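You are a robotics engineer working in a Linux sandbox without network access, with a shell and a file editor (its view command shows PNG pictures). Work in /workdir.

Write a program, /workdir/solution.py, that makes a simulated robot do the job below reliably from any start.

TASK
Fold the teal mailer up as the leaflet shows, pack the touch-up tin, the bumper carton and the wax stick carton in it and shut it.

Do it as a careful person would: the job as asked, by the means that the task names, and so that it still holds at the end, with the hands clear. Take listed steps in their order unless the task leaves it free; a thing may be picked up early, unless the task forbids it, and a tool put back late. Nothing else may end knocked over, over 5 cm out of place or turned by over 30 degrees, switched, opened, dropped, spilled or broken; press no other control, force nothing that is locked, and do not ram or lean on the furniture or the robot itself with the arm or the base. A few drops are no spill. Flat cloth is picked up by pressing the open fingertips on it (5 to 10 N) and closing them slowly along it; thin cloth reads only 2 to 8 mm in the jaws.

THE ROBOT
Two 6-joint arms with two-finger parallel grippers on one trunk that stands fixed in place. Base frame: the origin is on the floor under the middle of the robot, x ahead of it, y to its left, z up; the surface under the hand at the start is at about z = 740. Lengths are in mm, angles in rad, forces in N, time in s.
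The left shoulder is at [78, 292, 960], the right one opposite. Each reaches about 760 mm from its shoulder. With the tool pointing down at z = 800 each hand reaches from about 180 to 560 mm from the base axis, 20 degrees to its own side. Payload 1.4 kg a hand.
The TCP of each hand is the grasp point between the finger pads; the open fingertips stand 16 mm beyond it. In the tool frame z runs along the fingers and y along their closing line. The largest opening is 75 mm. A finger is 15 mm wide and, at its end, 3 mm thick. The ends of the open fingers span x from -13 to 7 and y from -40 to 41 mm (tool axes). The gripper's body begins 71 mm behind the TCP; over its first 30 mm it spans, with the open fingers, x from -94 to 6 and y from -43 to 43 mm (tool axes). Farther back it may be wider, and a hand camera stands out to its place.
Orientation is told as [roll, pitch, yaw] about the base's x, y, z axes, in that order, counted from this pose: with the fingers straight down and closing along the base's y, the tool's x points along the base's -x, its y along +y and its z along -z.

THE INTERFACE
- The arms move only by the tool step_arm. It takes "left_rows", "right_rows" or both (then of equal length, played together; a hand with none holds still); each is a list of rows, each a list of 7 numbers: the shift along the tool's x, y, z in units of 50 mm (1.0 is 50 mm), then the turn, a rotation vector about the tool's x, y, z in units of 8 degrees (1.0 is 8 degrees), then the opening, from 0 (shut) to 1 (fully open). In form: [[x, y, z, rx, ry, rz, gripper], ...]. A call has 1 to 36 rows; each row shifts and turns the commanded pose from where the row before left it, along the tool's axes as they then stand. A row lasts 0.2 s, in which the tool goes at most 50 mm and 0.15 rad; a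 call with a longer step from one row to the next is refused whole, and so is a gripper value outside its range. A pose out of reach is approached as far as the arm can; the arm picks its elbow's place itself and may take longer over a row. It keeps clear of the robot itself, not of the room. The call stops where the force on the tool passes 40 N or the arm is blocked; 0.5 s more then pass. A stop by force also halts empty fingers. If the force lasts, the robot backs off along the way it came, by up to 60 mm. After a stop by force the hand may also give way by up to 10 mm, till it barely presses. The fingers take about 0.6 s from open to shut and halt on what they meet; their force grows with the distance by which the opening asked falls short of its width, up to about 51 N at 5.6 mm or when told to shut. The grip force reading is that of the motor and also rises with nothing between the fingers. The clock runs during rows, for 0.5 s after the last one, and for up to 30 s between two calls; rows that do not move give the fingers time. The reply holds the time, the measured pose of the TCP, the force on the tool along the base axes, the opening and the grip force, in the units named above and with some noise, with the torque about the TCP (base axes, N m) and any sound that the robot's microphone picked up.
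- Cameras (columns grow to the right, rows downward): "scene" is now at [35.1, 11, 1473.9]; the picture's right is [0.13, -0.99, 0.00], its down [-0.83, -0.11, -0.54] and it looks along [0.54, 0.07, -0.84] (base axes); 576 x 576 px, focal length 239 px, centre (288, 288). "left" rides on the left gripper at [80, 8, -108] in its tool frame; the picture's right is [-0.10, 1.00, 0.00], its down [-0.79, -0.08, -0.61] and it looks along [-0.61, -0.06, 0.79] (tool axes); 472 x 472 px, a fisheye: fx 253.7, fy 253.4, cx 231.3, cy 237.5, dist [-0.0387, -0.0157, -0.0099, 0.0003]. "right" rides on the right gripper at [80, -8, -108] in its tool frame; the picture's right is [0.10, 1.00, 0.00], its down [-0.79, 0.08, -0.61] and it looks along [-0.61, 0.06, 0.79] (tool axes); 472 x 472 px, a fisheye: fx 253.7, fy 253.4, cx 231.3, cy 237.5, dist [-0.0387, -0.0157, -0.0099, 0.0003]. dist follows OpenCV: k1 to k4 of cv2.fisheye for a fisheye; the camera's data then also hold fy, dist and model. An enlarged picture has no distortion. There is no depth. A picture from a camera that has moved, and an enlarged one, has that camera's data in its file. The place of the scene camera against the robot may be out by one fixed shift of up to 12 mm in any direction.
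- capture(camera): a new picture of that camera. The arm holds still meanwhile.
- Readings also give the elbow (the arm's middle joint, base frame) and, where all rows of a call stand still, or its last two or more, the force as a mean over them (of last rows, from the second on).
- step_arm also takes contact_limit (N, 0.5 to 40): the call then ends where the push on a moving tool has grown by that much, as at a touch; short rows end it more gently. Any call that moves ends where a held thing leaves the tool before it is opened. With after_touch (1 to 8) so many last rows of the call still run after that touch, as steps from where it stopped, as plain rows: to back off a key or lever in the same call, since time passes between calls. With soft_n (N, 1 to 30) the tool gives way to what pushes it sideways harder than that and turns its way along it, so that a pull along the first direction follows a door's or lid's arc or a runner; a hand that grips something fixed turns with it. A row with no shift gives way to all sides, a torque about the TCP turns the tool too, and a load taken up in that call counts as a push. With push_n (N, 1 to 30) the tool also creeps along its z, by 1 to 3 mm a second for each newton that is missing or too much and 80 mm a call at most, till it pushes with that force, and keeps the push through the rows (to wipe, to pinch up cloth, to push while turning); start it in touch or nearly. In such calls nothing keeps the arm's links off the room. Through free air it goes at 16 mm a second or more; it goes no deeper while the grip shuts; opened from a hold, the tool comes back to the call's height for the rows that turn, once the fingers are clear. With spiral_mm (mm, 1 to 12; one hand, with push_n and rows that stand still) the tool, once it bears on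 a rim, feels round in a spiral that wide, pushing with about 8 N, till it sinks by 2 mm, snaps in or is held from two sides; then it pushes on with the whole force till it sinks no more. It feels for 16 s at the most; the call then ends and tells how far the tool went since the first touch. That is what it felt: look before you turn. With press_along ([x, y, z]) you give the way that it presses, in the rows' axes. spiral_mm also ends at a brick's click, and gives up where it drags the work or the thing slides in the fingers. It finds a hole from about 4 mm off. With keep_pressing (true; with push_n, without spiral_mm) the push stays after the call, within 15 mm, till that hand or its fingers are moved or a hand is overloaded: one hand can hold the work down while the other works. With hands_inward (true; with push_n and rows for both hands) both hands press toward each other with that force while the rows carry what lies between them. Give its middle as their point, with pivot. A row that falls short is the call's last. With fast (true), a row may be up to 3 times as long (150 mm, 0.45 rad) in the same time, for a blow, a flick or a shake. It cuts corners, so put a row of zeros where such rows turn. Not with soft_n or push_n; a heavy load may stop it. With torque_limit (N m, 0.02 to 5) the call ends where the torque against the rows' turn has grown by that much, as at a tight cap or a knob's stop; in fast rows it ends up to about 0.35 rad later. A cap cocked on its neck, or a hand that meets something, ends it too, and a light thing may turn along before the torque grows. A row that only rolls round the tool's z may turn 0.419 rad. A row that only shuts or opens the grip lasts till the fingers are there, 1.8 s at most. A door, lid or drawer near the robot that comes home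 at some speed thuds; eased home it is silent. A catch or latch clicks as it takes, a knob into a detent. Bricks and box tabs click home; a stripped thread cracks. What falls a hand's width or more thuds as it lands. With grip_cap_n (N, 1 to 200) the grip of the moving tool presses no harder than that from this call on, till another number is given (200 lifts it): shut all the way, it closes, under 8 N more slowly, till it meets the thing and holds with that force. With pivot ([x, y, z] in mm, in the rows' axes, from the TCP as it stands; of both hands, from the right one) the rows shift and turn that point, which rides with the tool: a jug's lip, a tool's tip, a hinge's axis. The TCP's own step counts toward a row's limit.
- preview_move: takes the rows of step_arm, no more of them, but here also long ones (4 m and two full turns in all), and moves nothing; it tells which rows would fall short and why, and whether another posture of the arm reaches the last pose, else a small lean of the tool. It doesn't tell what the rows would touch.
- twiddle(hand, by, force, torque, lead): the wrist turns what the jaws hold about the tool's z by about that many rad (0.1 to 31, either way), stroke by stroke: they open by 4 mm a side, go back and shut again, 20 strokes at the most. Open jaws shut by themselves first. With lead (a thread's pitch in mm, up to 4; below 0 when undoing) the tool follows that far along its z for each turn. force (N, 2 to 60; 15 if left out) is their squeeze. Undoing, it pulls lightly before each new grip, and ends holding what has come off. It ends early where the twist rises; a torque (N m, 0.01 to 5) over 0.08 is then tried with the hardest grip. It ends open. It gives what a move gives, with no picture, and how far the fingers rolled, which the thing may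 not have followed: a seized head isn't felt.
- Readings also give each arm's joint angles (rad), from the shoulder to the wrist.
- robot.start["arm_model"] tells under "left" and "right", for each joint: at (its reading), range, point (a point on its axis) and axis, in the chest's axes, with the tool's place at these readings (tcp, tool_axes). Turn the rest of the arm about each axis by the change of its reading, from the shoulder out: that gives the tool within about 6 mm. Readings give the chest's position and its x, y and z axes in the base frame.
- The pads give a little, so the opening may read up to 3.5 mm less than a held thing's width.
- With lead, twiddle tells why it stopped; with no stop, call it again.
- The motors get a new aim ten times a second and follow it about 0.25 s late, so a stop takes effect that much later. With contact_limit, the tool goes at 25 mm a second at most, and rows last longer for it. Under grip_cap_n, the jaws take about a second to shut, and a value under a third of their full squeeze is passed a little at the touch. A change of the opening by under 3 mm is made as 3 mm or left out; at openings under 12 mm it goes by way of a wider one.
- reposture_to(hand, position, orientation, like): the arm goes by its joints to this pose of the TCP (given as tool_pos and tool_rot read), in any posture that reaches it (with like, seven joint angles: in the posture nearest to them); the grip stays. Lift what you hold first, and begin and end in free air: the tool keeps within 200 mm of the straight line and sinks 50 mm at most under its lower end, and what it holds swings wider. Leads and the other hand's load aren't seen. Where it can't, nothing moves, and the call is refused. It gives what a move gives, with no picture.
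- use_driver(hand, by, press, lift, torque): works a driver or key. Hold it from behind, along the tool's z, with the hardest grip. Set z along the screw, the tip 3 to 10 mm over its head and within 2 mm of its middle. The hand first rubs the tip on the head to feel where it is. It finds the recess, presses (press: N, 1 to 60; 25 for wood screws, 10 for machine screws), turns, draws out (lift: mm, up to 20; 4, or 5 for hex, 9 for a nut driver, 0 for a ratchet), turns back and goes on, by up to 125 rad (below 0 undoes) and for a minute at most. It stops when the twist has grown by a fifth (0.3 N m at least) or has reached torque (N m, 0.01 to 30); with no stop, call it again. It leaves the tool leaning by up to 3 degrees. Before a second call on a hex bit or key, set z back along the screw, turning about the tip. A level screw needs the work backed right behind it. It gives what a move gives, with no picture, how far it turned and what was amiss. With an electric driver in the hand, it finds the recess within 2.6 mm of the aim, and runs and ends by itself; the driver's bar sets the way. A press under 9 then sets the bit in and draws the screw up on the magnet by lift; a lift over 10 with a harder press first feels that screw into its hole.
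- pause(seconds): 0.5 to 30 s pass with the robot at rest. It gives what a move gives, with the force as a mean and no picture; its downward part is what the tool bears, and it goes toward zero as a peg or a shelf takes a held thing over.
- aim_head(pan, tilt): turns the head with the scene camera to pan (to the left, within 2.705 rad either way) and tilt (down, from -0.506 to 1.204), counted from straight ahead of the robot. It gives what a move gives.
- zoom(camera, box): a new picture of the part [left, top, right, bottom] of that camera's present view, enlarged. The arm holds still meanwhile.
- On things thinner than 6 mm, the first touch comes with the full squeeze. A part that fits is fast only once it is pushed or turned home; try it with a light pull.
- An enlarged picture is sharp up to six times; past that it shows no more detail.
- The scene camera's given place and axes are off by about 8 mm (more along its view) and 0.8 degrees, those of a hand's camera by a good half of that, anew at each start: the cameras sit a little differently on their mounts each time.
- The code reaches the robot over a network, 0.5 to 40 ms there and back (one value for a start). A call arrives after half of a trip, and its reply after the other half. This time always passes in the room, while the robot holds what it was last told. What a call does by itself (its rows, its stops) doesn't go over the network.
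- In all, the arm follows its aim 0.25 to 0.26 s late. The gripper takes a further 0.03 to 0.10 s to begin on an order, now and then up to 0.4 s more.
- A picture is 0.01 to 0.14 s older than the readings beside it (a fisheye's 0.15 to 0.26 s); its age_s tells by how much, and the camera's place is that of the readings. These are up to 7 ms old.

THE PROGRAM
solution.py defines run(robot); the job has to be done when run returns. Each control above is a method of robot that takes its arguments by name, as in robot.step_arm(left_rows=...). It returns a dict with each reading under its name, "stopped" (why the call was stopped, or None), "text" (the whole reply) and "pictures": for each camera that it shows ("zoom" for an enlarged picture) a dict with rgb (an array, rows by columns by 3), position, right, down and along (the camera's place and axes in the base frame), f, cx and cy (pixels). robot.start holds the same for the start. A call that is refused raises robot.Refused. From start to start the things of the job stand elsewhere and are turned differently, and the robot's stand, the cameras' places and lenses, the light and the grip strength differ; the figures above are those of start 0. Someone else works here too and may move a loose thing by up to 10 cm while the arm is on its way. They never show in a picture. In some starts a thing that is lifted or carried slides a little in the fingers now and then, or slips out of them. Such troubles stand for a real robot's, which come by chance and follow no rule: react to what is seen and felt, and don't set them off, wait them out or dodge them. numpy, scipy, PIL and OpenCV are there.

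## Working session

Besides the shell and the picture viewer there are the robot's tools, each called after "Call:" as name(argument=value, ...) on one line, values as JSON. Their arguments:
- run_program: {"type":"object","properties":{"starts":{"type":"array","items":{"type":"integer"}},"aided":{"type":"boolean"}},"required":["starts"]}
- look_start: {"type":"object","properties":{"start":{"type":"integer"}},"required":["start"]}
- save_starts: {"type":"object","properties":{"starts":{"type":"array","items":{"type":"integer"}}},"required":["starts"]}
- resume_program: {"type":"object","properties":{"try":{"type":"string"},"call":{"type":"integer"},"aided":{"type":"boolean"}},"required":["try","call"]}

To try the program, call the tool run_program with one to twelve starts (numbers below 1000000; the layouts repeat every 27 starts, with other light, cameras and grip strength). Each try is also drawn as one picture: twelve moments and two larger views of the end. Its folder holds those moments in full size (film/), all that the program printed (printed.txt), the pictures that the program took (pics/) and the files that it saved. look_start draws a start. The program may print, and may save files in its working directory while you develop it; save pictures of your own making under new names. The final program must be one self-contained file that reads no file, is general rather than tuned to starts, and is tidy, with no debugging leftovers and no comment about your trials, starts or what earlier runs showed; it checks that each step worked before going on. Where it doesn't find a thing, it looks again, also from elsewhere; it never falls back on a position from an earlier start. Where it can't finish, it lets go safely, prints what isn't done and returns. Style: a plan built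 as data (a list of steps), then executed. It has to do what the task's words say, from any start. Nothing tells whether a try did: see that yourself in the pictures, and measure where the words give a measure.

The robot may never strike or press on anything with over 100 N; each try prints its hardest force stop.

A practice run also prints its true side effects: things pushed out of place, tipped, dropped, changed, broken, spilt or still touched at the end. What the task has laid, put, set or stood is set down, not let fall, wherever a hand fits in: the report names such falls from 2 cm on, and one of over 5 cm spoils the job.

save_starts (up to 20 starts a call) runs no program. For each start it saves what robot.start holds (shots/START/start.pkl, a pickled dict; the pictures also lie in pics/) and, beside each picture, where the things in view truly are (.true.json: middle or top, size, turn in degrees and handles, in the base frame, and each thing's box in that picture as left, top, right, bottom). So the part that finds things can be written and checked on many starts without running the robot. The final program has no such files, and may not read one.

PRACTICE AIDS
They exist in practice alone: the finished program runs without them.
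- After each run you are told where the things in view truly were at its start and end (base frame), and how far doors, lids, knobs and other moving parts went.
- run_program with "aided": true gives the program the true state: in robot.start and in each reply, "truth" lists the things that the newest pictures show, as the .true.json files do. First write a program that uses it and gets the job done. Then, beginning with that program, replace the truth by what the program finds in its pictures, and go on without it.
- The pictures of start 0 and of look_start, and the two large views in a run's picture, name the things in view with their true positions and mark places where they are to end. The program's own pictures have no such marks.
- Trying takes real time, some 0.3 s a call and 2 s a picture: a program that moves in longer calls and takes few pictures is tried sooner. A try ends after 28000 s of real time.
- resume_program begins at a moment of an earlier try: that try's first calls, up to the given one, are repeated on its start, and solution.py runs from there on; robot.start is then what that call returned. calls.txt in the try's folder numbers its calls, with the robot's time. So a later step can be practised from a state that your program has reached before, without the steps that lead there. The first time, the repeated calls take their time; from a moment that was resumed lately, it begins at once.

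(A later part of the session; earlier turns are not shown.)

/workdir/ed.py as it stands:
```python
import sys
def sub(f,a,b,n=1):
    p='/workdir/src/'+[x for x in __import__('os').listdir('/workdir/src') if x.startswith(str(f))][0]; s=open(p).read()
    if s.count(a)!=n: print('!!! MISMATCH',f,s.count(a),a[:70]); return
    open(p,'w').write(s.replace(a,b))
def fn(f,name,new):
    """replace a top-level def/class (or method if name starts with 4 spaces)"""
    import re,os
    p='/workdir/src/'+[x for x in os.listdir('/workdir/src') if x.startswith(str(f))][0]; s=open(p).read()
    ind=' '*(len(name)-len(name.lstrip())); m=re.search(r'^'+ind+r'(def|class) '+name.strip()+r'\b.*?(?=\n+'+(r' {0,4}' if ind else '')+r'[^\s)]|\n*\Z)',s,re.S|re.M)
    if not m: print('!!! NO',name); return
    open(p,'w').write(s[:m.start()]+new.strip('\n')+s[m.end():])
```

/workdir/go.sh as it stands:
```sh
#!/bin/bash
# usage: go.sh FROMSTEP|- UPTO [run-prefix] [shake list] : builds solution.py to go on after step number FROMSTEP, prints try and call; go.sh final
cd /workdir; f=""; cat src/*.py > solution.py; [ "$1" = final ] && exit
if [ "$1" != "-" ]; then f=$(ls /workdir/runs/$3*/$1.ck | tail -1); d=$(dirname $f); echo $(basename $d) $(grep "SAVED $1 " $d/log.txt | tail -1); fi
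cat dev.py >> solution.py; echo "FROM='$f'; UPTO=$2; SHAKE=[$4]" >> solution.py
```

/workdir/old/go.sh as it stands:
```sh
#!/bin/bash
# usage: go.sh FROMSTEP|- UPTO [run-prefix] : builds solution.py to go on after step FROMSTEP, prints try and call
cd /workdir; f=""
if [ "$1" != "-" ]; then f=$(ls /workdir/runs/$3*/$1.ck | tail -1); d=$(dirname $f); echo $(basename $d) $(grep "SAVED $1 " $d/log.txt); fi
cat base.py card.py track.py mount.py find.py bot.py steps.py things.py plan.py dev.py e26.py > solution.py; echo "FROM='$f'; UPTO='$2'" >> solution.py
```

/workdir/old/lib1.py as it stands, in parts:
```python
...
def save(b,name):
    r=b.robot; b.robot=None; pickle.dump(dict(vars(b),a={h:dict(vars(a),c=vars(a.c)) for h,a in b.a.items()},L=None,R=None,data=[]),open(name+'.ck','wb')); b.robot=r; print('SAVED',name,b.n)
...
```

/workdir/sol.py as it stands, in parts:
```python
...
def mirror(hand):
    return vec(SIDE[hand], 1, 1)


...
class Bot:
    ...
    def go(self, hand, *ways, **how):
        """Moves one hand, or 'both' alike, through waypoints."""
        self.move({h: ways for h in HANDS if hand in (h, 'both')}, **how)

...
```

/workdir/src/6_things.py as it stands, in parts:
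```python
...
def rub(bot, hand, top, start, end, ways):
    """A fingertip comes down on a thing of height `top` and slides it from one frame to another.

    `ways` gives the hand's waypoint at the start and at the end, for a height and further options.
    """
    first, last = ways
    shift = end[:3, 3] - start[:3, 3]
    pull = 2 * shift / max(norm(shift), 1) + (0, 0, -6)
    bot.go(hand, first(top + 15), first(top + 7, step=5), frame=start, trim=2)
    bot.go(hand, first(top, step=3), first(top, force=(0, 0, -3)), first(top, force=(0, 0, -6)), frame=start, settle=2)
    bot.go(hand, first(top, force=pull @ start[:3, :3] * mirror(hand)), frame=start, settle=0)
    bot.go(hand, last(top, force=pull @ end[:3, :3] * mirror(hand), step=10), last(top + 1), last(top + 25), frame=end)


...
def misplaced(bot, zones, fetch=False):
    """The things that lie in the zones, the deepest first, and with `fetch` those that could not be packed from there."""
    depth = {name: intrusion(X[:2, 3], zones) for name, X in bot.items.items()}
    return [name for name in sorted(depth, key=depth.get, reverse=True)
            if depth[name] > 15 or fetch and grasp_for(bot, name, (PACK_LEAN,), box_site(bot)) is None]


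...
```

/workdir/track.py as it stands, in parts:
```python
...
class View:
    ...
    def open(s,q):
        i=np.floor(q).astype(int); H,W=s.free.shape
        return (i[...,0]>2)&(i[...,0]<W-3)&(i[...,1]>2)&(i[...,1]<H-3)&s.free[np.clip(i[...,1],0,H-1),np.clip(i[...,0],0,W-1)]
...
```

```bash
cd /workdir && cat src/7_plan.py; cat dev.py; cat sum.sh
```

```text
# ---- The plan ----

Step = namedtuple('Step', 'stage name hold work done')


def bent(least, *creases):
    return lambda bot: all(bot.angles[name] >= least for name in creases)


def pressed(wall):
    """A wall that has been pressed hard enough stands nearly upright, and the table has bent its ears back."""
    return lambda bot: bot.angles[wall] >= 60 and bot.angles[f'right {wall} ear'] < -30


def edge_up(hand, panel, least):
    return lambda bot: edge_height(bot, hand, panel) >= least


def latched(hand):
    return lambda bot: hand in bot.latched


def packed(name):
    return lambda bot: name in bot.packed


def at_site(bot):
    return close(bot.mailer, bot.site, 25, 8)


def either(*checks):
    return lambda bot: any(check(bot) for check in checks)


def side_steps(hand, hold):
    stage = f'{hand} side'
    return [Step(stage, f'lift the {hand} side off the table', hold, (lift_edge, hand, 'inner', 15, 49, 24),
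                 either(edge_up(hand, 'inner', 13), bent(15, f'{hand} outer'))),
            Step(stage, f'push the {hand} wing out of the way', hold, (flatten_wing, hand),
                 lambda bot: bot.angle(hand, 'wing') < 10),
            Step(stage, f'roll the {hand} side wall and latch it', hold, (roll_side, hand), latched(hand))]


ON_WING = Anchor('left', (105, 186), aim(270, 15, 90), 50)
ON_BASE = Anchor('left', (60, 0), aim(0, 27, 134), 0)
ON_FRONT = Anchor('left', (10, -72), aim(0, 24, 158), 0, force=20, approach=110)
ON_SIDE = Anchor('left', (210, 0), aim(270), 50)
ON_SIDE_HARD = Anchor('left', (174, 2), aim(0, 35, 180), 70, force=26, approach=110)
BETWEEN_WALLS = {hand: Anchor(hand, (50, 0), aim(0, 26, 180), 30, spread=OPEN) for hand in HANDS}
IN_BOX = {hand: Anchor(hand, (u, -18), aim(0, 17, 172), 0, approach=110) for hand, u in (('left', 55), ('right', 60))}
ON_TUCK = {hand: LidHold(hand) for hand in HANDS}
LIFT_LEFT, *ROLL_LEFT = side_steps('left', IN_BOX['right'])

PLAN = [
    Step('blank', 'find the mailer and the things', None, (locate,), lambda bot: bot.near_limit is not None),
    Step('blank', 'lay the blank square', None, (square_up,),
         lambda bot: bot.site is not None and at_site(bot) and not misplaced(bot, [WORK_ZONE], fetch=True)),
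    Step('blank', 'lift a wing off the table', ON_WING, (lift_edge, 'right', 'wing', 20, 50),
         edge_up('right', 'wing', 19)),
    Step('blank', 'raise the back wall', ON_BASE, (raise_back, 'right'), bent(35, 'back')),
    Step('walls', 'slide the blank forward', None, (make_space,), at_site),
    Step('walls', 'raise the front wall', ON_FRONT, (raise_front, 'right'), bent(15, 'front')),
    Step('walls', 'crease the back wall', ON_SIDE, (crease_back, 'right'), pressed('back')),
    Step('walls', 'lean the lid back', ON_SIDE, (push_wing, 'right', 25, {'back': 72, 'wing': 20}),
         lambda bot: bot.angles['back'] < 88),
    Step('walls', 'crease the front wall', ON_SIDE_HARD, (crease_front, 'right'), pressed('front')),
    *[Step('left side', f'fold the {hand} {ear} in', BETWEEN_WALLS[OTHER[hand]], (fold_flap, hand, ear, 155),
           bent(70, f'{hand} {ear}')) for hand in ('right', 'left') for ear in ('back ear', 'front ear')],
    LIFT_LEFT,
    *[Step('left side', f'stand the {wall} wall upright', IN_BOX['right'], (straighten, 'left', wall), bent(84, wall))
      for wall in ('back', 'front')],
    *ROLL_LEFT,
    *side_steps('right', IN_BOX['left']),
    Step('packing', 'find the things', None, (locate,), lambda bot: len(bot.items) + len(bot.packed) == len(SIZES)),
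    *[Step('packing', f'pack the {name}', None, (pack, name), packed(name)) for name in BERTHS],
    # The right wing is left leaning in a little: it then keeps the tuck flap from bending too far.
    *[Step('lid', f'fold the {hand} wing in', ON_TUCK[OTHER[hand]], (fold_flap, hand, 'wing', top),
           bent(75, f'{hand} wing')) for hand, top in (('left', 160), ('right', 168))],
    Step('lid', 'bend the tuck flap', ON_TUCK['left'], (bend_tuck, 'left'), bent(60, 'tuck')),
    Step('lid', 'tuck the flap in', None, (tuck_in, 'right'), tucked_in),
    Step('lid', 'press the lid shut', None, (press_home, 'right'), bent(85, 'lid')),
]
TRIES = 4


def perform(bot, step):
    if step.hold is not bot.hold:
        change_hold(bot, step.hold)
    work, *arguments = step.work
    work(bot, *arguments)
    if not step.done(bot):
        raise Trouble('it does not look right')


def withdraw(bot, hand):
    """Opens a pinch, and draws a hand that is low back along its fingers."""
    arm = bot.arms[hand]
    tip = inv(DESK) @ arm.now @ pose(p=TIP)
    at, R = tip[:3, 3] * mirror(hand), mirror(hand)[:, None] * tip[:3, :3] * (1, SIDE[hand], 1)
    if arm.gap > .5 and not (bot.carried and bot.carried.hand == hand):
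        bot.go(hand, Way(at, R, arm.gap + 16 if arm.gap < 30 else OPEN), frame=DESK, settle=3, grip_cap_n=200)
    if at[2] < 260:
        bot.go(hand, Way(at - 40 * R[:, 2], R, step=8), Way(at - 110 * R[:, 2], R, step=15), frame=DESK)


def let_go(bot):
    """Frees both hands, the holding one last, and sets what is carried back where it came from."""
    holder, bot.hold = bot.hold and bot.hold.hand, None
    for hand in sorted(HANDS, key=lambda h: h == holder):
        for _ in range(2):
            with contextlib.suppress(Trouble, bot.robot.Refused):
                withdraw(bot, hand)
                break
    if bot.carried:
        hand, _, frame, lean = bot.carried
        with contextlib.suppress(Trouble, bot.robot.Refused):
            bot.go(hand, item_way(130, lean), frame=frame)
            set_down(bot, frame)
            withdraw(bot, hand)
    for hand in HANDS:
        with contextlib.suppress(Trouble, bot.robot.Refused):
            bot.go(hand, ASIDE, frame=DESK)
        with contextlib.suppress(bot.robot.Refused):
            bot.reposture(hand, ASIDE, DESK)


def recover(bot):
    """Lets go, looks at everything afresh and restores the room to work in."""
    let_go(bot)
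    locate(bot, disturbed=bot.site is not None)
    if bot.site is not None and not lies_flat(bot):
        if not bot.latched:
            clear(bot, [WORK_ZONE])
        if bot.angles['front'] < 70:
            slide_to(bot, bot.site)
        elif bot.angles['lid'] < 15:
            carry_back(bot)
    change_hold(bot, None)
    if bot.angles['tuck'] > 15 or bot.angles['lid'] > 15 and len(bot.latched) == 2:
        look_at_lid(bot, 'right')


def execute(bot, plan):
    """Works through the plan and gives the steps that are left undone.

    After trouble it goes back to the beginning of that stage, and passes over the steps whose checks still hold.
    """
    index, reached, failures, troubled = 0, -1, Counter(), False
    while index < len(plan):
        step = plan[index]
        try:
            if troubled:
                recover(bot)
                index, troubled = next(i for i, other in enumerate(plan) if other.stage == step.stage), False
                continue
            if index > reached or not step.done(bot):
                reached = max(reached, index)
                perform(bot, step)
            index += 1
        except (Trouble, bot.robot.Refused) as trouble:
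            print(f'Trouble in the step "{step.name}": {trouble}.')
            failures[step.name] += 1
            troubled = True
            if failures[step.name] == TRIES:
                return plan[index:]
    return []


def run(robot):
    bot = Bot(robot)
    try:
        undone = execute(bot, PLAN)
    finally:
        let_go(bot)
    print('Not done: ' + '; '.join(step.name for step in undone) + '.' if undone else 'The mailer is packed and shut.')


# ======== development wrapper ========
import sys, pickle, traceback
from PIL import Image
np.set_printoptions(precision=1,suppress=True,linewidth=170,legacy='1.25')
_log=open('log.txt','w'); _trace=[]; DEV=dict(n=0,truth=[],tang={},told={},tM=None,f=0)
def log(*a): _log.write(' '.join(str(x) for x in a)+'\n'); _log.flush()
def abbr(k): return ''.join(w[0] for w in k.split()) if ' ' in k else k
def short(name): return name.replace('teal mailer ','').replace('wall top','top').replace(' wall','').replace('lid wing','wing').replace(' flap','')
class Spy:
    def __init__(s,r): s._r=r; s.start=r.start; s.Refused=r.Refused; s.note(r.start)
    def note(s,r):
        DEV['r']=r; t=DEV['truth']=r.get('truth',DEV['truth']); DEV['tang'].update({short(x['name']):x['now'] for x in t if 'now' in x})
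        for x in t:
            if x['name']=='teal mailer': DEV['tM']=flat(*x['centre'][:2],x['yaw']); DEV['tilt']=x.get('tilt')
            if x['name'][:3] in('tou','bum','wax'): DEV['tang'][x['name'][:3]]=f"{[int(c) for c in x['centre']]}{x['yaw']:.0f}"+(f"t{x['tilt']}" if x.get('tilt') else '')
    def __getattr__(s,k):
        def call(**a):
            r=getattr(s._r,k)(**a); DEV['n']+=1; s.note(r)
            odd=[k[:60]+':'+str(v)[:110] for k,v in r.items() if not('times;' in k or k.startswith(('taken','left_','right_','chest','head','left joints','right joints','stop')) or k in('text','clock','pictures','truth'))]
            if r.get('stopped') or odd: log('!!',DEV['n'],(r.get('stopped') or '').replace('; the commanded pose is now the measured one','')[:500].replace('the force on the tool passed its limit at 40 N','FORCE'),*odd)
            return r
        return call
def caller():
    f=sys._getframe(2)
    while f.f_code.co_name in('go','braced','move','firmly','<lambda>','look','<listcomp>','_w','_'): f=f.f_back
    return f'{f.f_code.co_name}:{f.f_lineno-f.f_code.co_firstlineno}'
def news():
    Z,last=DEV['tang'],DEV['told']; o=[]; M=DEV['tM']
    if M is not None: Z['m']=f"{M[:2,3].astype(int).tolist()}{yaw_of(M):.0f}"+(f"t{DEV['tilt']}" if DEV.get('tilt') else '')
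    for k,x in sorted(Z.items()):
        if (x!=last.get(k)) if isinstance(x,str) else abs(x-last.get(k,0))>=1: o.append(f'{k}{x}'.replace(' ','') if isinstance(x,str) else f'{abbr(k)}={x:.0f}'); last[k]=x
    return ' '.join(o)
def wrapped(owner,name):
    def deco(new):
        old=getattr(owner,name) if owner else globals()[name]
        def _w(*a,**k): return new(old,*a,**k)
        setattr(owner,name,_w) if owner else globals().__setitem__(name,_w)
    return deco
@wrapped(Bot,'move')
def _(old,b,paths,**k):
    who=caller()
    try: old(b,paths,**k)
    finally:
        hs=[h for h in paths if len(paths)==1 or not b.hold or h!=b.hold.hand]; F=b.mailer if b.mailer is not None and k.get('frame') is None else DESK
        log(f"[{DEV['n']}]",who,news(),*[f"| {h[0]} {np.round(apply(inv(F)@b.arms[h].now,b.arms[h].tip)*mirror(h)).astype(int).tolist()} e{np.round(b.miss(h,F)).astype(int).tolist()} g{b.arms[h].gap:.0f}".replace(', ',',') for h in hs],*([f"off{b.arms[b.hold.hand].off_centre():.0f}"] if isinstance(b.hold,Anchor) and b.hold.gap>=50 and b.arms[b.hold.hand].load[2]<-15 else []),*[f"F{h[0]}{f:.0f}" for h in HANDS if (f:=norm(DEV['r'].get(h+'_wrist_force',0)))>DEV.get('fmin',29)])
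        _trace.append(dict(n=DEV['n'],M=DEV['tM'] if DEV['tM'] is not None else b.mailer,ang={k:x for k,x in (DEV['tang'] or b.angles).items() if k in PANELS},q={h:(a.q,a.gap,a.chain.bias,a.chain.shift) for h,a in b.arms.items()}))
@wrapped(None,'best_fit')
def _(old,*a): DEV['fit']=old(*a); return DEV['fit']
def overlay(v,G,ang):
    im=(255*(v.rgb/255)**.75).astype(np.uint8); im[~v.free]=im[~v.free]*.8; r=v.rim(panel_poses(G,ang)); d,ok=v.match(r.pixels,r.normals,3)
    for p,g,o in zip(r.pixels,ok&(abs(d)<1.3),v.usable(r.pixels)):
        if o: cv2.circle(im,tuple(p.astype(int)),1,(255,255,0) if g else (255,0,0),-1)
    return im
@wrapped(Bot,'observe')
def _(old,b,h,v,*a,**k):
    who=caller(); before=b.where(h); M=b.mailer; ang=dict(b.angles); ok=old(b,h,v,*a,**k); f=DEV['fit']; n=DEV['n']
    im=overlay(v,f.pose,f.angles); cv2.putText(im,f'{n} {h[0]} {who}',(3,16),0,.55,(255,255,255),1); Image.fromarray(im).save(f'v{n:03d}.jpg',quality=88)
    log(f'[{n}] see',h[0],who,f.matched.total(),round(agreement(f),2),'' if ok else 'REJECTED',b.where(h)-before,*([f"{abbr(c)}:{b.angles[c]:.0f}/{x:.0f}" for c,x in DEV['tang'].items() if c in PANELS and (abs(b.angles[c]-x)>3 or who.startswith('straigh') and c in('front','back') or who.startswith(('tuck_in','straddle','look_at')) and c in('lid','tuck','back'))] if DEV['tang'] else [f"{abbr(c)}~{x:.0f}" for c,x in b.angles.items() if abs(ang[c]-x)>2]))
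    return ok
@wrapped(None,'find_item')
def _(old,v,name,near=None):
    X=old(v,name,near); im=v.rgb.copy(); l,w,h=SIZES[name]; DEV['f']+=1
    if X is not None: cv2.polylines(im,[cv2.convexHull(v.pixels(apply(X,cuboid((-l/2,l/2),(-w/2,w/2),(0,h)))).astype(np.int32))],True,(0,255,0))
    Image.fromarray(im).save(f"f{DEV['n']:03d}{name[0]}.jpg",quality=92); log(f"[{DEV['n']}] find",name[:3],X is not None and (X[:2,3],round(yaw_of(X))),DEV['tang'].get(name[:3].replace('tin','tou'),'')); return X
@wrapped(None,'find_in_box')
def _(old,v,M,name):
    P=old(v,M,name); Image.fromarray(v.rgb).save(f"f{DEV['n']:03d}.jpg",quality=92); log(f"[{DEV['n']}] inbox",name[:3],P is not None and (len(P),P.min(0),P.max(0))); return P
@wrapped(None,'rescan')
def _(old,views,M,ang,cs):
    r=old(views,M,ang,cs)
    if cs: log('rescan',*[f"{abbr(c)}:{ang[c]:.0f}>{r[c]:.0f}/{DEV['tang'].get(c,np.nan):.0f}" for c in cs if abs(r[c]-ang[c])>2 or abs(r[c]-DEV['tang'].get(c,r[c]))>4])
    return r
@wrapped(None,'recover')
def _(old,b): log('RECOVER'); old(b); log('recovered',*[f"{abbr(c)}:{b.angles[c]:.0f}/{x:.0f}" for c,x in DEV['tang'].items() if c in PANELS and abs(b.angles[c]-x)>4])
@wrapped(Bot,'view')
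def _(old,b,h):
    v=old(b,h); DEV['view']=(dict(rgb=v.rgb,dist=v.dist,f=v.focal[0],fy=v.focal[1],cx=v.centre[0],cy=v.centre[1]),v.pose,sum(b.arms[OTHER[h]].parts(),[]),b.arms[h].parts()[0]); return v
@wrapped(None,'firmly')
def _(old,b,*a,**k):
    r=old(b,*a,**k)
    if 'lid' in SHAKE and b.angles['lid']>50 and len(b.latched)==2: SHAKE.remove('lid'); raise Trouble('shake lid')
    return r
import inspect
exec(open('/workdir/src/7_plan.py').read().split('def execute')[1].split('\n\n\n')[0].join(['def execute','']).replace('(bot, plan):','(bot, plan, first):').replace('= 0, -1, Counter()','= first, first - 1, Counter()'))
HOLDS=[s.hold for s in PLAN]
class Done(Exception): pass
@wrapped(None,'perform')
def _(old,b,step):
    i=PLAN.index(step); log('==',i,step.name)
    if i==28 and 'out' in SHAKE and 'lid' not in SHAKE: SHAKE.remove('out'); return
    try: old(b,step)
    except Trouble as e:
        log('TROUBLE',i,e)
        if UPTO<99: raise Done()
        raise
    finally: pickle.dump(_trace,open('trace.pkl','wb'))
    if i in SHAKE: SHAKE.remove(i); raise Trouble('shake')
    d=dict(vars(b),robot=None,hold=HOLDS.index(b.hold) if b.hold and b.hold in HOLDS else None,arms={h:dict(vars(a),chain=vars(a.chain),motors=vars(a.motors)) for h,a in b.arms.items()})
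    pickle.dump((d,DEV['n'],DEV['tang']),open(f'{i}.ck','wb')); log('SAVED',i,DEV['n'])
    if i==UPTO: raise Done()
def renum(path,i): return i+(i>=16 and int(path.split('/')[-2][:3])<134)
def load(robot,path):
    b=Bot.__new__(Bot); d,DEV['n'],DEV['tang']=pickle.load(open(path,'rb')); vars(b).update(d); b.robot=robot; b.arms={}; b.hold=None if d['hold'] is None else HOLDS[renum(path,d['hold'])]
    b.angles.update(b.fast())
    for h,v in d['arms'].items():
        a=b.arms[h]=Arm.__new__(Arm); vars(a).update(v)
        for k in('chain','motors'): c=Chain.__new__(Chain); vars(c).update(v[k]); setattr(a,k,c)
    return b
@wrapped(None,'run')
def _(old,robot):
    robot=Spy(robot)
    try:
        b=load(robot,FROM) if FROM else Bot(robot); first=renum(FROM,int(FROM.split('/')[-1][:-3]))+1 if FROM else 0
        undone=execute(b,PLAN,first); let_go(b)
        log('FINAL','UNDONE '+undone[0].name if undone else 'ok',f"lid~{b.angles['lid']:.0f}",*[f'{abbr(k)}={x:.0f}' for k,x in sorted(DEV['tang'].items()) if k.split()[-1] in('lid','tuck','wing','top')])
    except Done: pass
    except Exception: log('CRASH',traceback.format_exc()[-900:])
#!/bin/bash
# usage: sum.sh RUN [tail]
for d in /workdir/runs/$1*; do echo "### $(basename $d): $(grep -E '^(==|!!|TROU|FINAL|CRASH)' $d/log.txt | grep -v -e 'held thing left' -e 'heard:click' | awk '/^==/{last=$2;next}{printf "[%s] %s; ",last,substr($0,1,130)}END{print "last:",last}')"; [ "${2:-0}" != 0 ] && tail -$2 $d/log.txt | cut -c1-200; done; true
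```

```bash
cd /workdir && ls runs | tail -12; grep -n -B6 -A3 '!!' runs/141_start163/log.txt | cut -c1-260
```

```text
139_start129
139_start130
140_start109
140_start125
140_start136
140_start163
141_start109
141_start120
141_start129
141_start130
141_start163
141_start190
84-[82] tow:17  | r [429,208,209] e[-1,-2,-1] g75
85-[83] tow:18  | r [175,643,141] e[3,1,1] g0
86-[84] glance:2  | r [144,677,91] e[-2,0,1] g0
87-[85] find wax (array([ 715.1, -111.8]), 84) [714, -113, 749]85
88-[88] rub:8  | r [106,721,28] e[-3,1,2] g0
89-[89] rub:9 wax[715,-113,749]84 | r [105,720,19] e[-3,0,0] g0
90:!! 90 stopped in row 1 (right hand): the arm was blocked
91-[90] rub:10 wax[715,-112,749]84 | r [107,723,23] e[0,0,0] g0
92-TROUBLE 1 a hand was held up
```

```bash
cd /workdir && cat > /tmp/e.py <<'EOF'
from ed import *
sub(6, """    bot.go(hand, first(top, force=pull @ start[:3, :3] * mirror(hand)), frame=start, settle=0)
""", "")
sub(6, '''"""The things that lie in the zones, the deepest first, and with `fetch` those that could not be packed from there."""''',
 '''"""The things in the zones, the deepest first, and with `fetch` those that could not be packed from there."""''')
EOF
PYTHONPATH=/workdir python3 /tmp/e.py; ./go.sh - 1; awk 'length>120{print FILENAME": "FNR}' src/*.py
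```

```text
(no output)
```

Call:
run_program(starts=[163,109,125,217], aided=true)

```text
start 163: the program ran to its end; ended at 188 s after 129 calls; force stops 0; side effects: none; picture: runs/142_start163/film.png
truly, at the start (base frame, mm): teal mailer middle [461.0, 11.0, 741.0], turned -57.0 degrees; touch-up tin middle [534.0, 298.0, 751.0], turned -71.0 degrees; teal mailer inside top [464.0, 14.0, 743.0], turned -57.0 degrees; bumper carton middle [467.0, -381.0, 750.0], turned 167.0 degrees; wax stick carton middle [714.0, -113.0, 749.0], turned 85.0 degrees; teal mailer left front ear middle [318.0, 67.0, 741.0], turned to -0.0 degrees (shut 90.0, open 0.0); teal mailer left outer wall middle [386.0, 127.0, 741.0], turned to -0.0 degrees (shut 90.0, open 0.0); teal mailer left wall top middle [365.0, 159.0, 741.0], turned to 0.0 degrees (shut 90.0, open 0.0); teal mailer left inner wall middle [345.0, 190.0, 741.0], turned to 0.0 degrees (shut 90.0, open 0.0); teal mailer right front ear middle [454.0, -142.0, 741.0], turned to -0.0 degrees (shut 90.0, open 0.0); teal mailer front wall middle [385.0, -38.0, 741.0], turned to 0.0 degrees (shut 90.0, open 0.0); teal mailer left back ear middle [468.0, 165.0, 741.0], turned to 0.0 degrees (shut 90.0, open 0.0); teal mailer right outer wall middle [536.0, -104.0, 741.0], turned to -0.0 degrees (shut 90.0, open 0.0); teal mailer right wall top middle [557.0, -136.0, 741.0], turned to 0.0 degrees (shut 90.0, open 0.0); teal mailer back wall middle [537.0, 61.0, 741.0], turned to -0.0 degrees (shut 90.0, open 0.0); teal mailer right inner wall middle [577.0, -167.0, 741.0], turned to 0.0 degrees (shut 90.0, open 0.0)
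truly, at the end (base frame, mm): teal mailer middle [319.0, -2.0, 742.0], turned -88.0 degrees; touch-up tin middle [569.0, 315.0, 751.0], turned -69.0 degrees; teal mailer inside top [323.0, -1.0, 743.0], turned -88.0 degrees; bumper carton middle [486.0, -417.0, 750.0], turned 166.0 degrees; wax stick carton middle [367.0, -453.0, 749.0], turned -26.0 degrees; teal mailer left inner wall middle [311.0, 211.0, 742.0], turned to -0.0 degrees (shut 90.0, open 0.0); teal mailer left wall top middle [313.0, 174.0, 742.0], turned to 0.4 degrees (shut 90.0, open 0.0); teal mailer right inner wall middle [327.0, -215.0, 742.0], turned to -0.0 degrees (shut 90.0, open 0.0); teal mailer right wall top middle [326.0, -177.0, 742.0], turned to 0.5 degrees (shut 90.0, open 0.0); teal mailer right front ear middle [234.0, -130.0, 742.0], turned to 0.0 degrees (shut 90.0, open 0.0); teal mailer left outer wall middle [314.0, 136.0, 741.0], turned to -0.0 degrees (shut 90.0, open 0.0); teal mailer left front ear middle [225.0, 120.0, 742.0], turned to 0.0 degrees (shut 90.0, open 0.0); teal mailer right outer wall middle [324.0, -140.0, 741.0], turned to 0.0 degrees (shut 90.0, open 0.0); teal mailer left back ear middle [404.0, 127.0, 742.0], turned to 0.0 degrees (shut 90.0, open 0.0); teal mailer right back ear middle [413.0, -123.0, 742.0], turned to 0.0 degrees (shut 90.0, open 0.0); teal mailer front wall middle [228.0, -5.0, 742.0], turned to 0.1 degrees (shut 90.0, open 0.0)
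truly, parts that move: teal mailer left front ear turns from 90 (shut) to 0 (open) degrees: -0 at the start, -0 to -0 on the way, 0 at the end; teal mailer left outer wall turns from 90 (shut) to 0 (open) degrees: -0 at the start, -0 to -0 on the way, -0 at the end; teal mailer left wall top turns from 90 (shut) to 0 (open) degrees: 0 at the start, 0 to 0.4 on the way, 0.4 at the end; teal mailer left inner wall turns from 90 (shut) to 0 (open) degrees: 0 at the start, 0 to 0 on the way, -0 at the end; teal mailer right front ear turns from 90 (shut) to 0 (open) degrees: -0 at the start, -0 to -0 on the way, 0 at the end; teal mailer front wall turns from 90 (shut) to 0 (open) degrees: 0 at the start, 0 to 0.1 on the way, 0.1 at the end; teal mailer left back ear turns from 90 (shut) to 0 (open) degrees: 0 at the start, 0 to 0 on the way, 0 at the end; teal mailer right outer wall turns from 90 (shut) to 0 (open) degrees: -0 at the start, -0 to -0 on the way, 0 at the end

start 109: the program ran to its end; ended at 182 s after 124 calls; force stops 0; side effects: none; picture: runs/142_start109/film.png
truly, at the start (base frame, mm): teal mailer middle [461.0, 11.0, 741.0], turned -57.0 degrees; touch-up tin middle [534.0, 298.0, 751.0], turned -71.0 degrees; teal mailer inside top [464.0, 14.0, 743.0], turned -57.0 degrees; bumper carton middle [467.0, -381.0, 750.0], turned 167.0 degrees; wax stick carton middle [714.0, -113.0, 749.0], turned 85.0 degrees; teal mailer left front ear middle [318.0, 67.0, 741.0], turned to -0.0 degrees (shut 90.0, open 0.0); teal mailer left wall top middle [365.0, 159.0, 741.0], turned to 0.0 degrees (shut 90.0, open 0.0); teal mailer left inner wall middle [345.0, 190.0, 741.0], turned to 0.0 degrees (shut 90.0, open 0.0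); teal mailer left outer wall middle [386.0, 127.0, 741.0], turned to -0.0 degrees (shut 90.0, open 0.0); teal mailer right front ear middle [454.0, -142.0, 741.0], turned to -0.0 degrees (shut 90.0, open 0.0); teal mailer front wall middle [385.0, -38.0, 741.0], turned to 0.0 degrees (shut 90.0, open 0.0); teal mailer left back ear middle [468.0, 165.0, 741.0], turned to 0.0 degrees (shut 90.0, open 0.0); teal mailer right outer wall middle [536.0, -104.0, 741.0], turned to -0.0 degrees (shut 90.0, open 0.0); teal mailer right wall top middle [557.0, -136.0, 741.0], turned to 0.0 degrees (shut 90.0, open 0.0); teal mailer right inner wall middle [577.0, -167.0, 741.0], turned to 0.0 degrees (shut 90.0, open 0.0); teal mailer back wall middle [537.0, 61.0, 741.0], turned to -0.0 degrees (shut 90.0, open 0.0)
truly, at the end (base frame, mm): teal mailer middle [317.0, 0.0, 742.0], turned -88.0 degrees; touch-up tin middle [566.0, 316.0, 751.0], turned -68.0 degrees; teal mailer inside top [321.0, 0.0, 743.0], turned -88.0 degrees; bumper carton middle [486.0, -415.0, 750.0], turned 166.0 degrees; wax stick carton middle [373.0, -453.0, 749.0], turned -28.0 degrees; teal mailer left inner wall middle [309.0, 213.0, 742.0], turned to -0.0 degrees (shut 90.0, open 0.0); teal mailer left wall top middle [310.0, 176.0, 742.0], turned to 0.4 degrees (shut 90.0, open 0.0); teal mailer right inner wall middle [326.0, -213.0, 742.0], turned to -0.0 degrees (shut 90.0, open 0.0); teal mailer right wall top middle [324.0, -175.0, 742.0], turned to 0.5 degrees (shut 90.0, open 0.0); teal mailer right front ear middle [233.0, -128.0, 742.0], turned to 0.0 degrees (shut 90.0, open 0.0); teal mailer left front ear middle [223.0, 122.0, 742.0], turned to 0.0 degrees (shut 90.0, open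 0.0); teal mailer left outer wall middle [312.0, 138.0, 741.0], turned to -0.0 degrees (shut 90.0, open 0.0); teal mailer right outer wall middle [323.0, -138.0, 742.0], turned to 0.0 degrees (shut 90.0, open 0.0); teal mailer left back ear middle [402.0, 129.0, 742.0], turned to 0.0 degrees (shut 90.0, open 0.0); teal mailer right back ear middle [412.0, -121.0, 742.0], turned to 0.0 degrees (shut 90.0, open 0.0); teal mailer front wall middle [227.0, -3.0, 742.0], turned to 0.0 degrees (shut 90.0, open 0.0)
truly, parts that move: teal mailer left front ear turns from 90 (shut) to 0 (open) degrees: -0 at the start, -0 to -0 on the way, 0 at the end; teal mailer left wall top turns from 90 (shut) to 0 (open) degrees: 0 at the start, 0 to 0.4 on the way, 0.4 at the end; teal mailer left inner wall turns from 90 (shut) to 0 (open) degrees: 0 at the start, 0 to 0 on the way, -0 at the end; teal mailer left outer wall turns from 90 (shut) to 0 (open) degrees: -0 at the start, -0 to -0 on the way, -0 at the end; teal mailer right front ear turns from 90 (shut) to 0 (open) degrees: -0 at the start, -0 to -0 on the way, 0 at the end; teal mailer front wall turns from 90 (shut) to 0 (open) degrees: 0 at the start, 0 to 0 on the way, 0 at the end; teal mailer left back ear turns from 90 (shut) to 0 (open) degrees: 0 at the start, 0 to 0 on the way, 0 at the end; teal mailer right outer wall turns from 90 (shut) to 0 (open) degrees: -0 at the start, -0 to -0 on the way, 0 at the end

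start 125: the program ran to its end; ended at 82 s after 58 calls; force stops 0; side effects: none; picture: runs/142_start125/film.png
truly, at the start (base frame, mm): teal mailer middle [399.0, -69.0, 741.0], turned -78.0 degrees; touch-up tin middle [659.0, 185.0, 751.0], turned -17.0 degrees; teal mailer inside top [403.0, -68.0, 743.0], turned -78.0 degrees; bumper carton middle [330.0, -364.0, 750.0], turned -5.0 degrees; wax stick carton middle [627.0, -228.0, 749.0], turned 156.0 degrees; teal mailer left front ear middle [286.0, 35.0, 741.0], turned to -0.0 degrees (shut 90.0, open 0.0); teal mailer right front ear middle [337.0, -210.0, 741.0], turned to -0.0 degrees (shut 90.0, open 0.0); teal mailer left outer wall middle [371.0, 66.0, 741.0], turned to -0.0 degrees (shut 90.0, open 0.0); teal mailer front wall middle [310.0, -87.0, 741.0], turned to 0.0 degrees (shut 90.0, open 0.0); teal mailer left wall top middle [363.0, 103.0, 741.0], turned to 0.0 degrees (shut 90.0, open 0.0); teal mailer left inner wall middle [356.0, 140.0, 741.0], turned to 0.0 degrees (shut 90.0, open 0.0); teal mailer right outer wall middle [427.0, -204.0, 741.0], turned to -0.0 degrees (shut 90.0, open 0.0); teal mailer right wall top middle [435.0, -241.0, 741.0], turned to 0.0 degrees (shut 90.0, open 0.0); teal mailer left back ear middle [461.0, 72.0, 741.0], turned to 0.0 degrees (shut 90.0, open 0.0); teal mailer right inner wall middle [443.0, -277.0, 741.0], turned to 0.0 degrees (shut 90.0, open 0.0); teal mailer back wall middle [488.0, -50.0, 741.0], turned to -0.0 degrees (shut 90.0, open 0.0)
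truly, at the end (base frame, mm): teal mailer middle [308.0, 2.0, 742.0], turned -88.0 degrees; touch-up tin middle [659.0, 185.0, 751.0], turned -17.0 degrees; teal mailer inside top [312.0, 2.0, 743.0], turned -88.0 degrees; bumper carton middle [369.0, -448.0, 750.0], turned -26.0 degrees; wax stick carton middle [627.0, -228.0, 749.0], turned 156.0 degrees; teal mailer left lid wing middle [485.0, 124.0, 742.0], turned to 0.0 degrees (shut 90.0, open 0.0); teal mailer tuck flap middle [574.0, 9.0, 741.0], turned to 0.0 degrees (shut 90.0, open 0.0); leaflet middle [828.0, 20.0, 873.0], turned -94.0 degrees; teal mailer lid middle [488.0, 7.0, 741.0], turned to 0.0 degrees (shut 90.0, open 0.0); teal mailer left back ear middle [394.0, 129.0, 742.0], turned to 0.0 degrees (shut 90.0, open 0.0); teal mailer back wall middle [399.0, 4.0, 742.0], turned to -0.0 degrees (shut 90.0, open 0.0); teal mailer right inner wall middle [313.0, -211.0, 742.0], turned to -0.0 degrees (shut 90.0, open 0.0); teal mailer right lid wing middle [491.0, -111.0, 742.0], turned to 0.1 degrees (shut 90.0, open 0.0); teal mailer right wall top middle [312.0, -174.0, 742.0], turned to 0.4 degrees (shut 90.0, open 0.0); teal mailer left wall top middle [303.0, 178.0, 742.0], turned to 0.5 degrees (shut 90.0, open 0.0); teal mailer left outer wall middle [304.0, 140.0, 742.0], turned to 0.0 degrees (shut 90.0, open 0.0)
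truly, parts that move: teal mailer left front ear turns from 90 (shut) to 0 (open) degrees: -0 at the start, -0 to -0 on the way, 0 at the end; teal mailer right front ear turns from 90 (shut) to 0 (open) degrees: -0 at the start, -0 to -0 on the way, 0 at the end; teal mailer left outer wall turns from 90 (shut) to 0 (open) degrees: -0 at the start, -0 to -0 on the way, 0 at the end; teal mailer front wall turns from 90 (shut) to 0 (open) degrees: 0 at the start, 0 to 0.1 on the way, 0.1 at the end; teal mailer left wall top turns from 90 (shut) to 0 (open) degrees: 0 at the start, -0.2 to 0.5 on the way, 0.5 at the end; teal mailer left inner wall turns from 90 (shut) to 0 (open) degrees: 0 at the start, 0 to 0.2 on the way, 0.2 at the end; teal mailer right outer wall turns from 90 (shut) to 0 (open) degrees: -0 at the start, -0 to 0.1 on the way, -0 at the end; teal mailer right wall top turns from 90 (shut) to 0 (open) degrees: 0 at the start, 0 to 0.4 on the way, 0.4 at the end

start 217: the program ran to its end; ended at 163 s after 111 calls; force stops 0; side effects: none; picture: runs/142_start217/film.png
truly, at the start (base frame, mm): teal mailer middle [461.0, 11.0, 741.0], turned -57.0 degrees; touch-up tin middle [534.0, 298.0, 751.0], turned -71.0 degrees; teal mailer inside top [464.0, 14.0, 743.0], turned -57.0 degrees; bumper carton middle [467.0, -381.0, 750.0], turned 167.0 degrees; wax stick carton middle [714.0, -113.0, 749.0], turned 85.0 degrees; teal mailer left front ear middle [318.0, 67.0, 741.0], turned to -0.0 degrees (shut 90.0, open 0.0); teal mailer left outer wall middle [386.0, 127.0, 741.0], turned to -0.0 degrees (shut 90.0, open 0.0); teal mailer left wall top middle [365.0, 159.0, 741.0], turned to 0.0 degrees (shut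 90.0, open 0.0); teal mailer left inner wall middle [345.0, 190.0, 741.0], turned to 0.0 degrees (shut 90.0, open 0.0); teal mailer right front ear middle [454.0, -142.0, 741.0], turned to -0.0 degrees (shut 90.0, open 0.0); teal mailer front wall middle [385.0, -38.0, 741.0], turned to 0.0 degrees (shut 90.0, open 0.0); teal mailer left back ear middle [468.0, 165.0, 741.0], turned to 0.0 degrees (shut 90.0, open 0.0); teal mailer right outer wall middle [536.0, -104.0, 741.0], turned to -0.0 degrees (shut 90.0, open 0.0); teal mailer right wall top middle [557.0, -136.0, 741.0], turned to 0.0 degrees (shut 90.0, open 0.0); teal mailer back wall middle [537.0, 61.0, 741.0], turned to -0.0 degrees (shut 90.0, open 0.0); teal mailer right inner wall middle [577.0, -167.0, 741.0], turned to 0.0 degrees (shut 90.0, open 0.0)
truly, at the end (base frame, mm): teal mailer middle [318.0, 1.0, 741.0], turned -88.0 degrees; touch-up tin middle [564.0, 316.0, 751.0], turned -69.0 degrees; teal mailer inside top [322.0, 1.0, 743.0], turned -88.0 degrees; bumper carton middle [488.0, -416.0, 750.0], turned 166.0 degrees; wax stick carton middle [382.0, -467.0, 749.0], turned 29.0 degrees; teal mailer left inner wall middle [311.0, 214.0, 742.0], turned to -0.0 degrees (shut 90.0, open 0.0); teal mailer left wall top middle [312.0, 177.0, 742.0], turned to 0.4 degrees (shut 90.0, open 0.0); teal mailer right inner wall middle [326.0, -212.0, 742.0], turned to -0.0 degrees (shut 90.0, open 0.0); teal mailer right wall top middle [325.0, -175.0, 742.0], turned to 0.5 degrees (shut 90.0, open 0.0); teal mailer right front ear middle [233.0, -127.0, 742.0], turned to 0.1 degrees (shut 90.0, open 0.0); teal mailer left front ear middle [224.0, 123.0, 742.0], turned to 0.0 degrees (shut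 90.0, open 0.0); teal mailer left outer wall middle [313.0, 139.0, 741.0], turned to -0.0 degrees (shut 90.0, open 0.0); teal mailer right outer wall middle [323.0, -137.0, 742.0], turned to 0.0 degrees (shut 90.0, open 0.0); teal mailer left back ear middle [403.0, 129.0, 742.0], turned to 0.0 degrees (shut 90.0, open 0.0); teal mailer right back ear middle [413.0, -121.0, 742.0], turned to 0.0 degrees (shut 90.0, open 0.0); teal mailer front wall middle [228.0, -2.0, 742.0], turned to 0.0 degrees (shut 90.0, open 0.0)
truly, parts that move: teal mailer left front ear turns from 90 (shut) to 0 (open) degrees: -0 at the start, -0 to -0 on the way, 0 at the end; teal mailer left outer wall turns from 90 (shut) to 0 (open) degrees: -0 at the start, -0 to -0 on the way, -0 at the end; teal mailer left wall top turns from 90 (shut) to 0 (open) degrees: 0 at the start, 0 to 0.4 on the way, 0.4 at the end; teal mailer left inner wall turns from 90 (shut) to 0 (open) degrees: 0 at the start, 0 to 0 on the way, -0 at the end; teal mailer right front ear turns from 90 (shut) to 0 (open) degrees: -0 at the start, -0 to 0.1 on the way, 0.1 at the end; teal mailer front wall turns from 90 (shut) to 0 (open) degrees: 0 at the start, 0 to 0 on the way, 0 at the end; teal mailer left back ear turns from 90 (shut) to 0 (open) degrees: 0 at the start, 0 to 0 on the way, 0 at the end; teal mailer right outer wall turns from 90 (shut) to 0 (open) degrees: -0 at the start, -0 to -0 on the way, 0 at the end
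```

```bash
cd /workdir && ./sum.sh 142; for d in runs/142*; do echo $d; grep -E 'rub|tow' $d/log.txt | cut -c1-160; done
```

```text
### 142_start109: last: 1
### 142_start125: [1] TROUBLE 1 the tin is gone from its place; last: 1
### 142_start163: last: 1
### 142_start217: last: 1
runs/142_start109
[81] tow:17  | r [432,214,209] e[2,4,-1] g75
[82] tow:18  | r [175,639,140] e[2,0,0] g0
[87] rub:8  | r [108,722,27] e[-1,1,1] g0
[88] rub:9 wax[715,-112,749]84 | r [108,721,20] e[-1,0,1] g0
[90] rub:10 wax[361,-410,749]28 | r [422,376,50] e[2,6,6] g0
[91] tow:23  | r [405,335,136] e[1,8,6] g0
runs/142_start125
runs/142_start163
[86] tow:17  | r [429,207,208] e[-1,-3,-2] g75
[87] tow:18  | r [140,626,136] e[0,-1,-4] g0
[92] rub:8  | r [113,721,25] e[1,-2,-1] g0
[93] rub:9 wax[719,-111,749]84 | r [111,725,19] e[-1,2,0] g0
[95] rub:10 wax[367,-413,749]48 | r [421,378,49] e[1,8,5] g0
[96] tow:23  | r [402,337,136] e[-1,9,6] g0
runs/142_start217
[81] tow:17  | r [429,206,208] e[-1,-4,-2] g74
[82] tow:18  | r [177,642,139] e[3,0,-1] g0
[87] rub:8  | r [109,719,25] e[-2,-1,-1] g0
[88] rub:9  | r [108,720,18] e[-3,0,-1] g0
[90] rub:10 wax[363,-412,749]28 | r [423,376,49] e[3,6,5] g0
[91] tow:23  | r [403,335,137] e[-1,8,7] g0
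```

```bash
cd /workdir && tail -14 runs/142_start125/log.txt | cut -c1-200; ls runs/142_start125/ | tail -30; grep -n "def find_item" -B45 -A45 src/3_vision.py
```

```text
[46] set_down:3 bum[374,-451,788]-25t1 | r [464,376,45] e[2,2,0] g44
[47] set_down:5 bum[369,-448,750]-26t1 | r [462,371,6] e[0,-3,2] g44
[48] set_down:6 bum[369,-448,750]-26 | r [461,371,7] e[0,-3,3] g65
[49] set_down:8  | r [458,364,40] e[1,-1,0] g65
[50] glance:2  | r [453,355,79] e[0,-1,4] g75
[51] find bum (array([ 364.2, -458.4]), -27) [369, -448, 750]-26
[52] put_aside:11  | r [439,330,132] e[0,1,2] g75
[53] put_aside:3  | r [430,212,211] e[0,2,1] g75
[54] pick:3  | l [183,620,129] e[0,0,-1] g75
[55] glance:2  | l [177,651,74] e[-1,0,-1] g75
[56] find tin (array([670.7, 183.5]), 0) [659, 185, 751]-17
[57] glance:2  | l [186,665,34] e[1,0,-4] g75
[58] find tin False [659, 185, 751]-17
TROUBLE 1 the tin is gone from its place
calls.txt
f008b.jpg
f008t.jpg
f008w.jpg
f039b.jpg
f041b.jpg
f051b.jpg
f056t.jpg
f058t.jpg
film
film.png
log.txt
pics
printed.txt
solution.py
trace.pkl
v006.jpg
v008.jpg
v010.jpg
v011.jpg
v017.jpg
v018.jpg
v020.jpg
v021.jpg
v025.jpg
v026.jpg
v028.jpg
v029.jpg
v034.jpg
v035.jpg
254-    for name in creases:
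255-        best = max(({**best, name: best[name] + change} for change in (0, -3, 3, -6, 6)), key=merit)
256-    return best
257-
258-
259-# ---- Seeing the other things ----
260-
261-SIZES = {'tin': (54, 54, 22), 'wax stick carton': (80, 28, 19), 'bumper carton': (70, 45, 20)}
262-FAN = np.array([cos_sin(angle) for angle in np.arange(0, 360, 11.25)]).T
263-
264-
265-def tints(view):
266-    """The logarithms of red, green and blue, measured against those of the wooden table top."""
267-    colours = np.log(view.smooth + 5)
268-    red, green, blue = colours.transpose(2, 0, 1)
269-    wood = view.free & (red > green) & (red - green < .4) & (green - blue > .2)
270-    return (colours - np.median(colours[wood if wood.any() else view.free], 0)).transpose(2, 0, 1)
271-
272-
273-def colour_mask(view, name):
274-    red, green, blue = tints(view)
275-    if name == 'tin':
276-        return cv2.morphologyEx(((blue - red > .3) & view.free).astype(np.uint8), cv2.MORPH_OPEN, np.ones((5, 5)))
277-    tint = (red - green) / .33 if name == 'bumper carton' else (green - blue) / .22 * (np.abs(red - green) < .28)
278-    strong, weak = (cv2.medianBlur(((tint > least) & view.free).astype(np.uint8), 3) for least in (1, .55))
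279-    return cv2.morphologyEx(binary_propagation(strong, mask=weak).astype(np.uint8), cv2.MORPH_CLOSE, np.ones((13, 13)))
280-
281-
282-def fit_item(view, name, hull):
283-    """The pose on the table at which a thing best fills an outline in the picture, and the misfit that is left."""
284-    length, width, height = SIZES[name]
285-    shape = (cylinder((0, 0, height - 1), (0, 0, height), length / 2 - 3, 16) if name == 'tin' else
286-             cuboid((-length / 2, length / 2), (-width / 2, width / 2), (0, height)))
287-    middle = view.on_table(hull, shape[:, 2].mean()).mean(0)
288-    scale, extent = view.focal[0] / norm(middle - view.pose[:3, 3]), (hull @ FAN).max(0)
289-
290-    def gaps(x):
291-        return np.r_[((view.pixels(apply(flat(*x[:3]), shape)) @ FAN).max(0) + x[3] - extent) / scale, x[3]]
292-
293-    fits = [least_squares(gaps, vec(*middle[:2], yaw, 0), loss='soft_l1', max_nfev=25)
294-            for yaw in ((0,) if name == 'tin' else (0, 45, 90, 135))]
295-    fit = min(fits, key=lambda f: f.cost)
296-    return flat(*fit.x[:3]), (np.abs(fit.fun).mean() * scale + max(abs(fit.x[3]) - 2, 0)) / (1 + 1.5 * scale)
297-
298-
299:def find_item(view, name, near=None):
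300-    """The pose of the tin or a carton on the table, from the outline of its colour; None if it does not show."""
301-    (red, green, blue), mask, length = tints(view), colour_mask(view, name), SIZES[name][0]
302-    best, least = None, 2 if near is None else 3.5
303-    for contour in cv2.findContours(mask, cv2.RETR_EXTERNAL, cv2.CHAIN_APPROX_NONE)[0]:
304-        hull = cv2.convexHull(contour)[:, 0] + .5
305-        ground = view.on_table(hull, 15)[:, :2]
306-        middle, size = (ground.min(0) + ground.max(0)) / 2, norm(np.ptp(ground, axis=0))
307-        on_table = 150 < middle[0] < 850 and abs(middle[1]) < 680
308-        if len(contour) < 25 or not on_table or not .7 * length < size < 2.6 * length:
309-            continue
310-        x, y, w, h = cv2.boundingRect(contour)
311-        patch = np.s_[y:y + h, x:x + w]
312-        printed = np.ptp(np.percentile(green[patch][mask[patch] > 0], (10, 95))) > .6 and green[patch].max() > -.4
313-        dark = np.median(red[patch][mask[patch] > 0]) < -1.1
314-        if (not printed or view.teal[patch].mean() > .3) if name == 'tin' else dark:
315-            continue
316-        ring = hull.mean(0) + 1.7 * (contour[:, 0] - hull.mean(0))
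317-        on_wood = np.mean((np.abs(view.sample(blue - red, ring, 9)) < .25) & (view.sample(green, ring) > -.9))
318-        if on_wood > .4 if near is None else norm(middle - near[:2, 3]) < 160:
319-            place, error = fit_item(view, name, hull)
320-            if error < least:
321-                best, least = place, error
322-    return best
323-
324-
325-def find_in_box(view, mailer, name):
326-    """The points (u, v) of a thing's top that show between the walls of the box; None if it is not there."""
327-    grid = np.stack(np.meshgrid(np.arange(-93, 94), np.arange(-28, 54), SIZES[name][2] + 3), -1)[:, :, 0]
328-    mask = colour_mask(view, name)
329-    if name == 'tin':  # its label is bluer than the card
330-        _, green, blue = tints(view)
331-        mask = blue - green > np.median((blue - green)[view.teal > .9]) + .2
332-    mask = (view.rectified(mask, apply(mailer, grid)) > .5).astype(np.uint8)
333-    mask = cv2.morphologyEx(cv2.morphologyEx(mask, cv2.MORPH_OPEN, np.ones((3, 3))), cv2.MORPH_CLOSE, np.ones((17, 17)))
334-    _, labels, stats, _ = cv2.connectedComponentsWithStats(mask)
335-    areas = stats[1:, cv2.CC_STAT_AREA]
336-    return grid[labels == 1 + areas.argmax()][:, :2] if areas.max(initial=0) > 400 else None
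337-
338-
339-def find_leaflet(view):
340-    """How far ahead the foot of the leaflet stands; None if it does not show."""
341-    red, _, blue = tints(view)
342-    paper = (view.rectified((blue - red > .35) & (red > -.25)) > .5).astype(np.uint8)
343-    paper = cv2.morphologyEx(paper, cv2.MORPH_OPEN, np.ones((1, 12)))
344-    paper *= (TABLE_GRID[..., 0] > 450) & (np.abs(TABLE_GRID[..., 1]) < 400)
```

```bash
cd /workdir && python3 -c "
from PIL import Image
a=[Image.open('runs/142_start125/'+f) for f in ('f056t.jpg','f058t.jpg')]
im=Image.new('RGB',(944,472)); im.paste(a[0],(0,0)); im.paste(a[1],(472,0)); im.save('/tmp/a.png')"; ls runs/142_start125/pics | tail
```

```text
046_right.json
046_right.png
049_right.json
049_right.png
062_right.json
062_right.png
068_left.json
068_left.png
070_left.json
070_left.png
```

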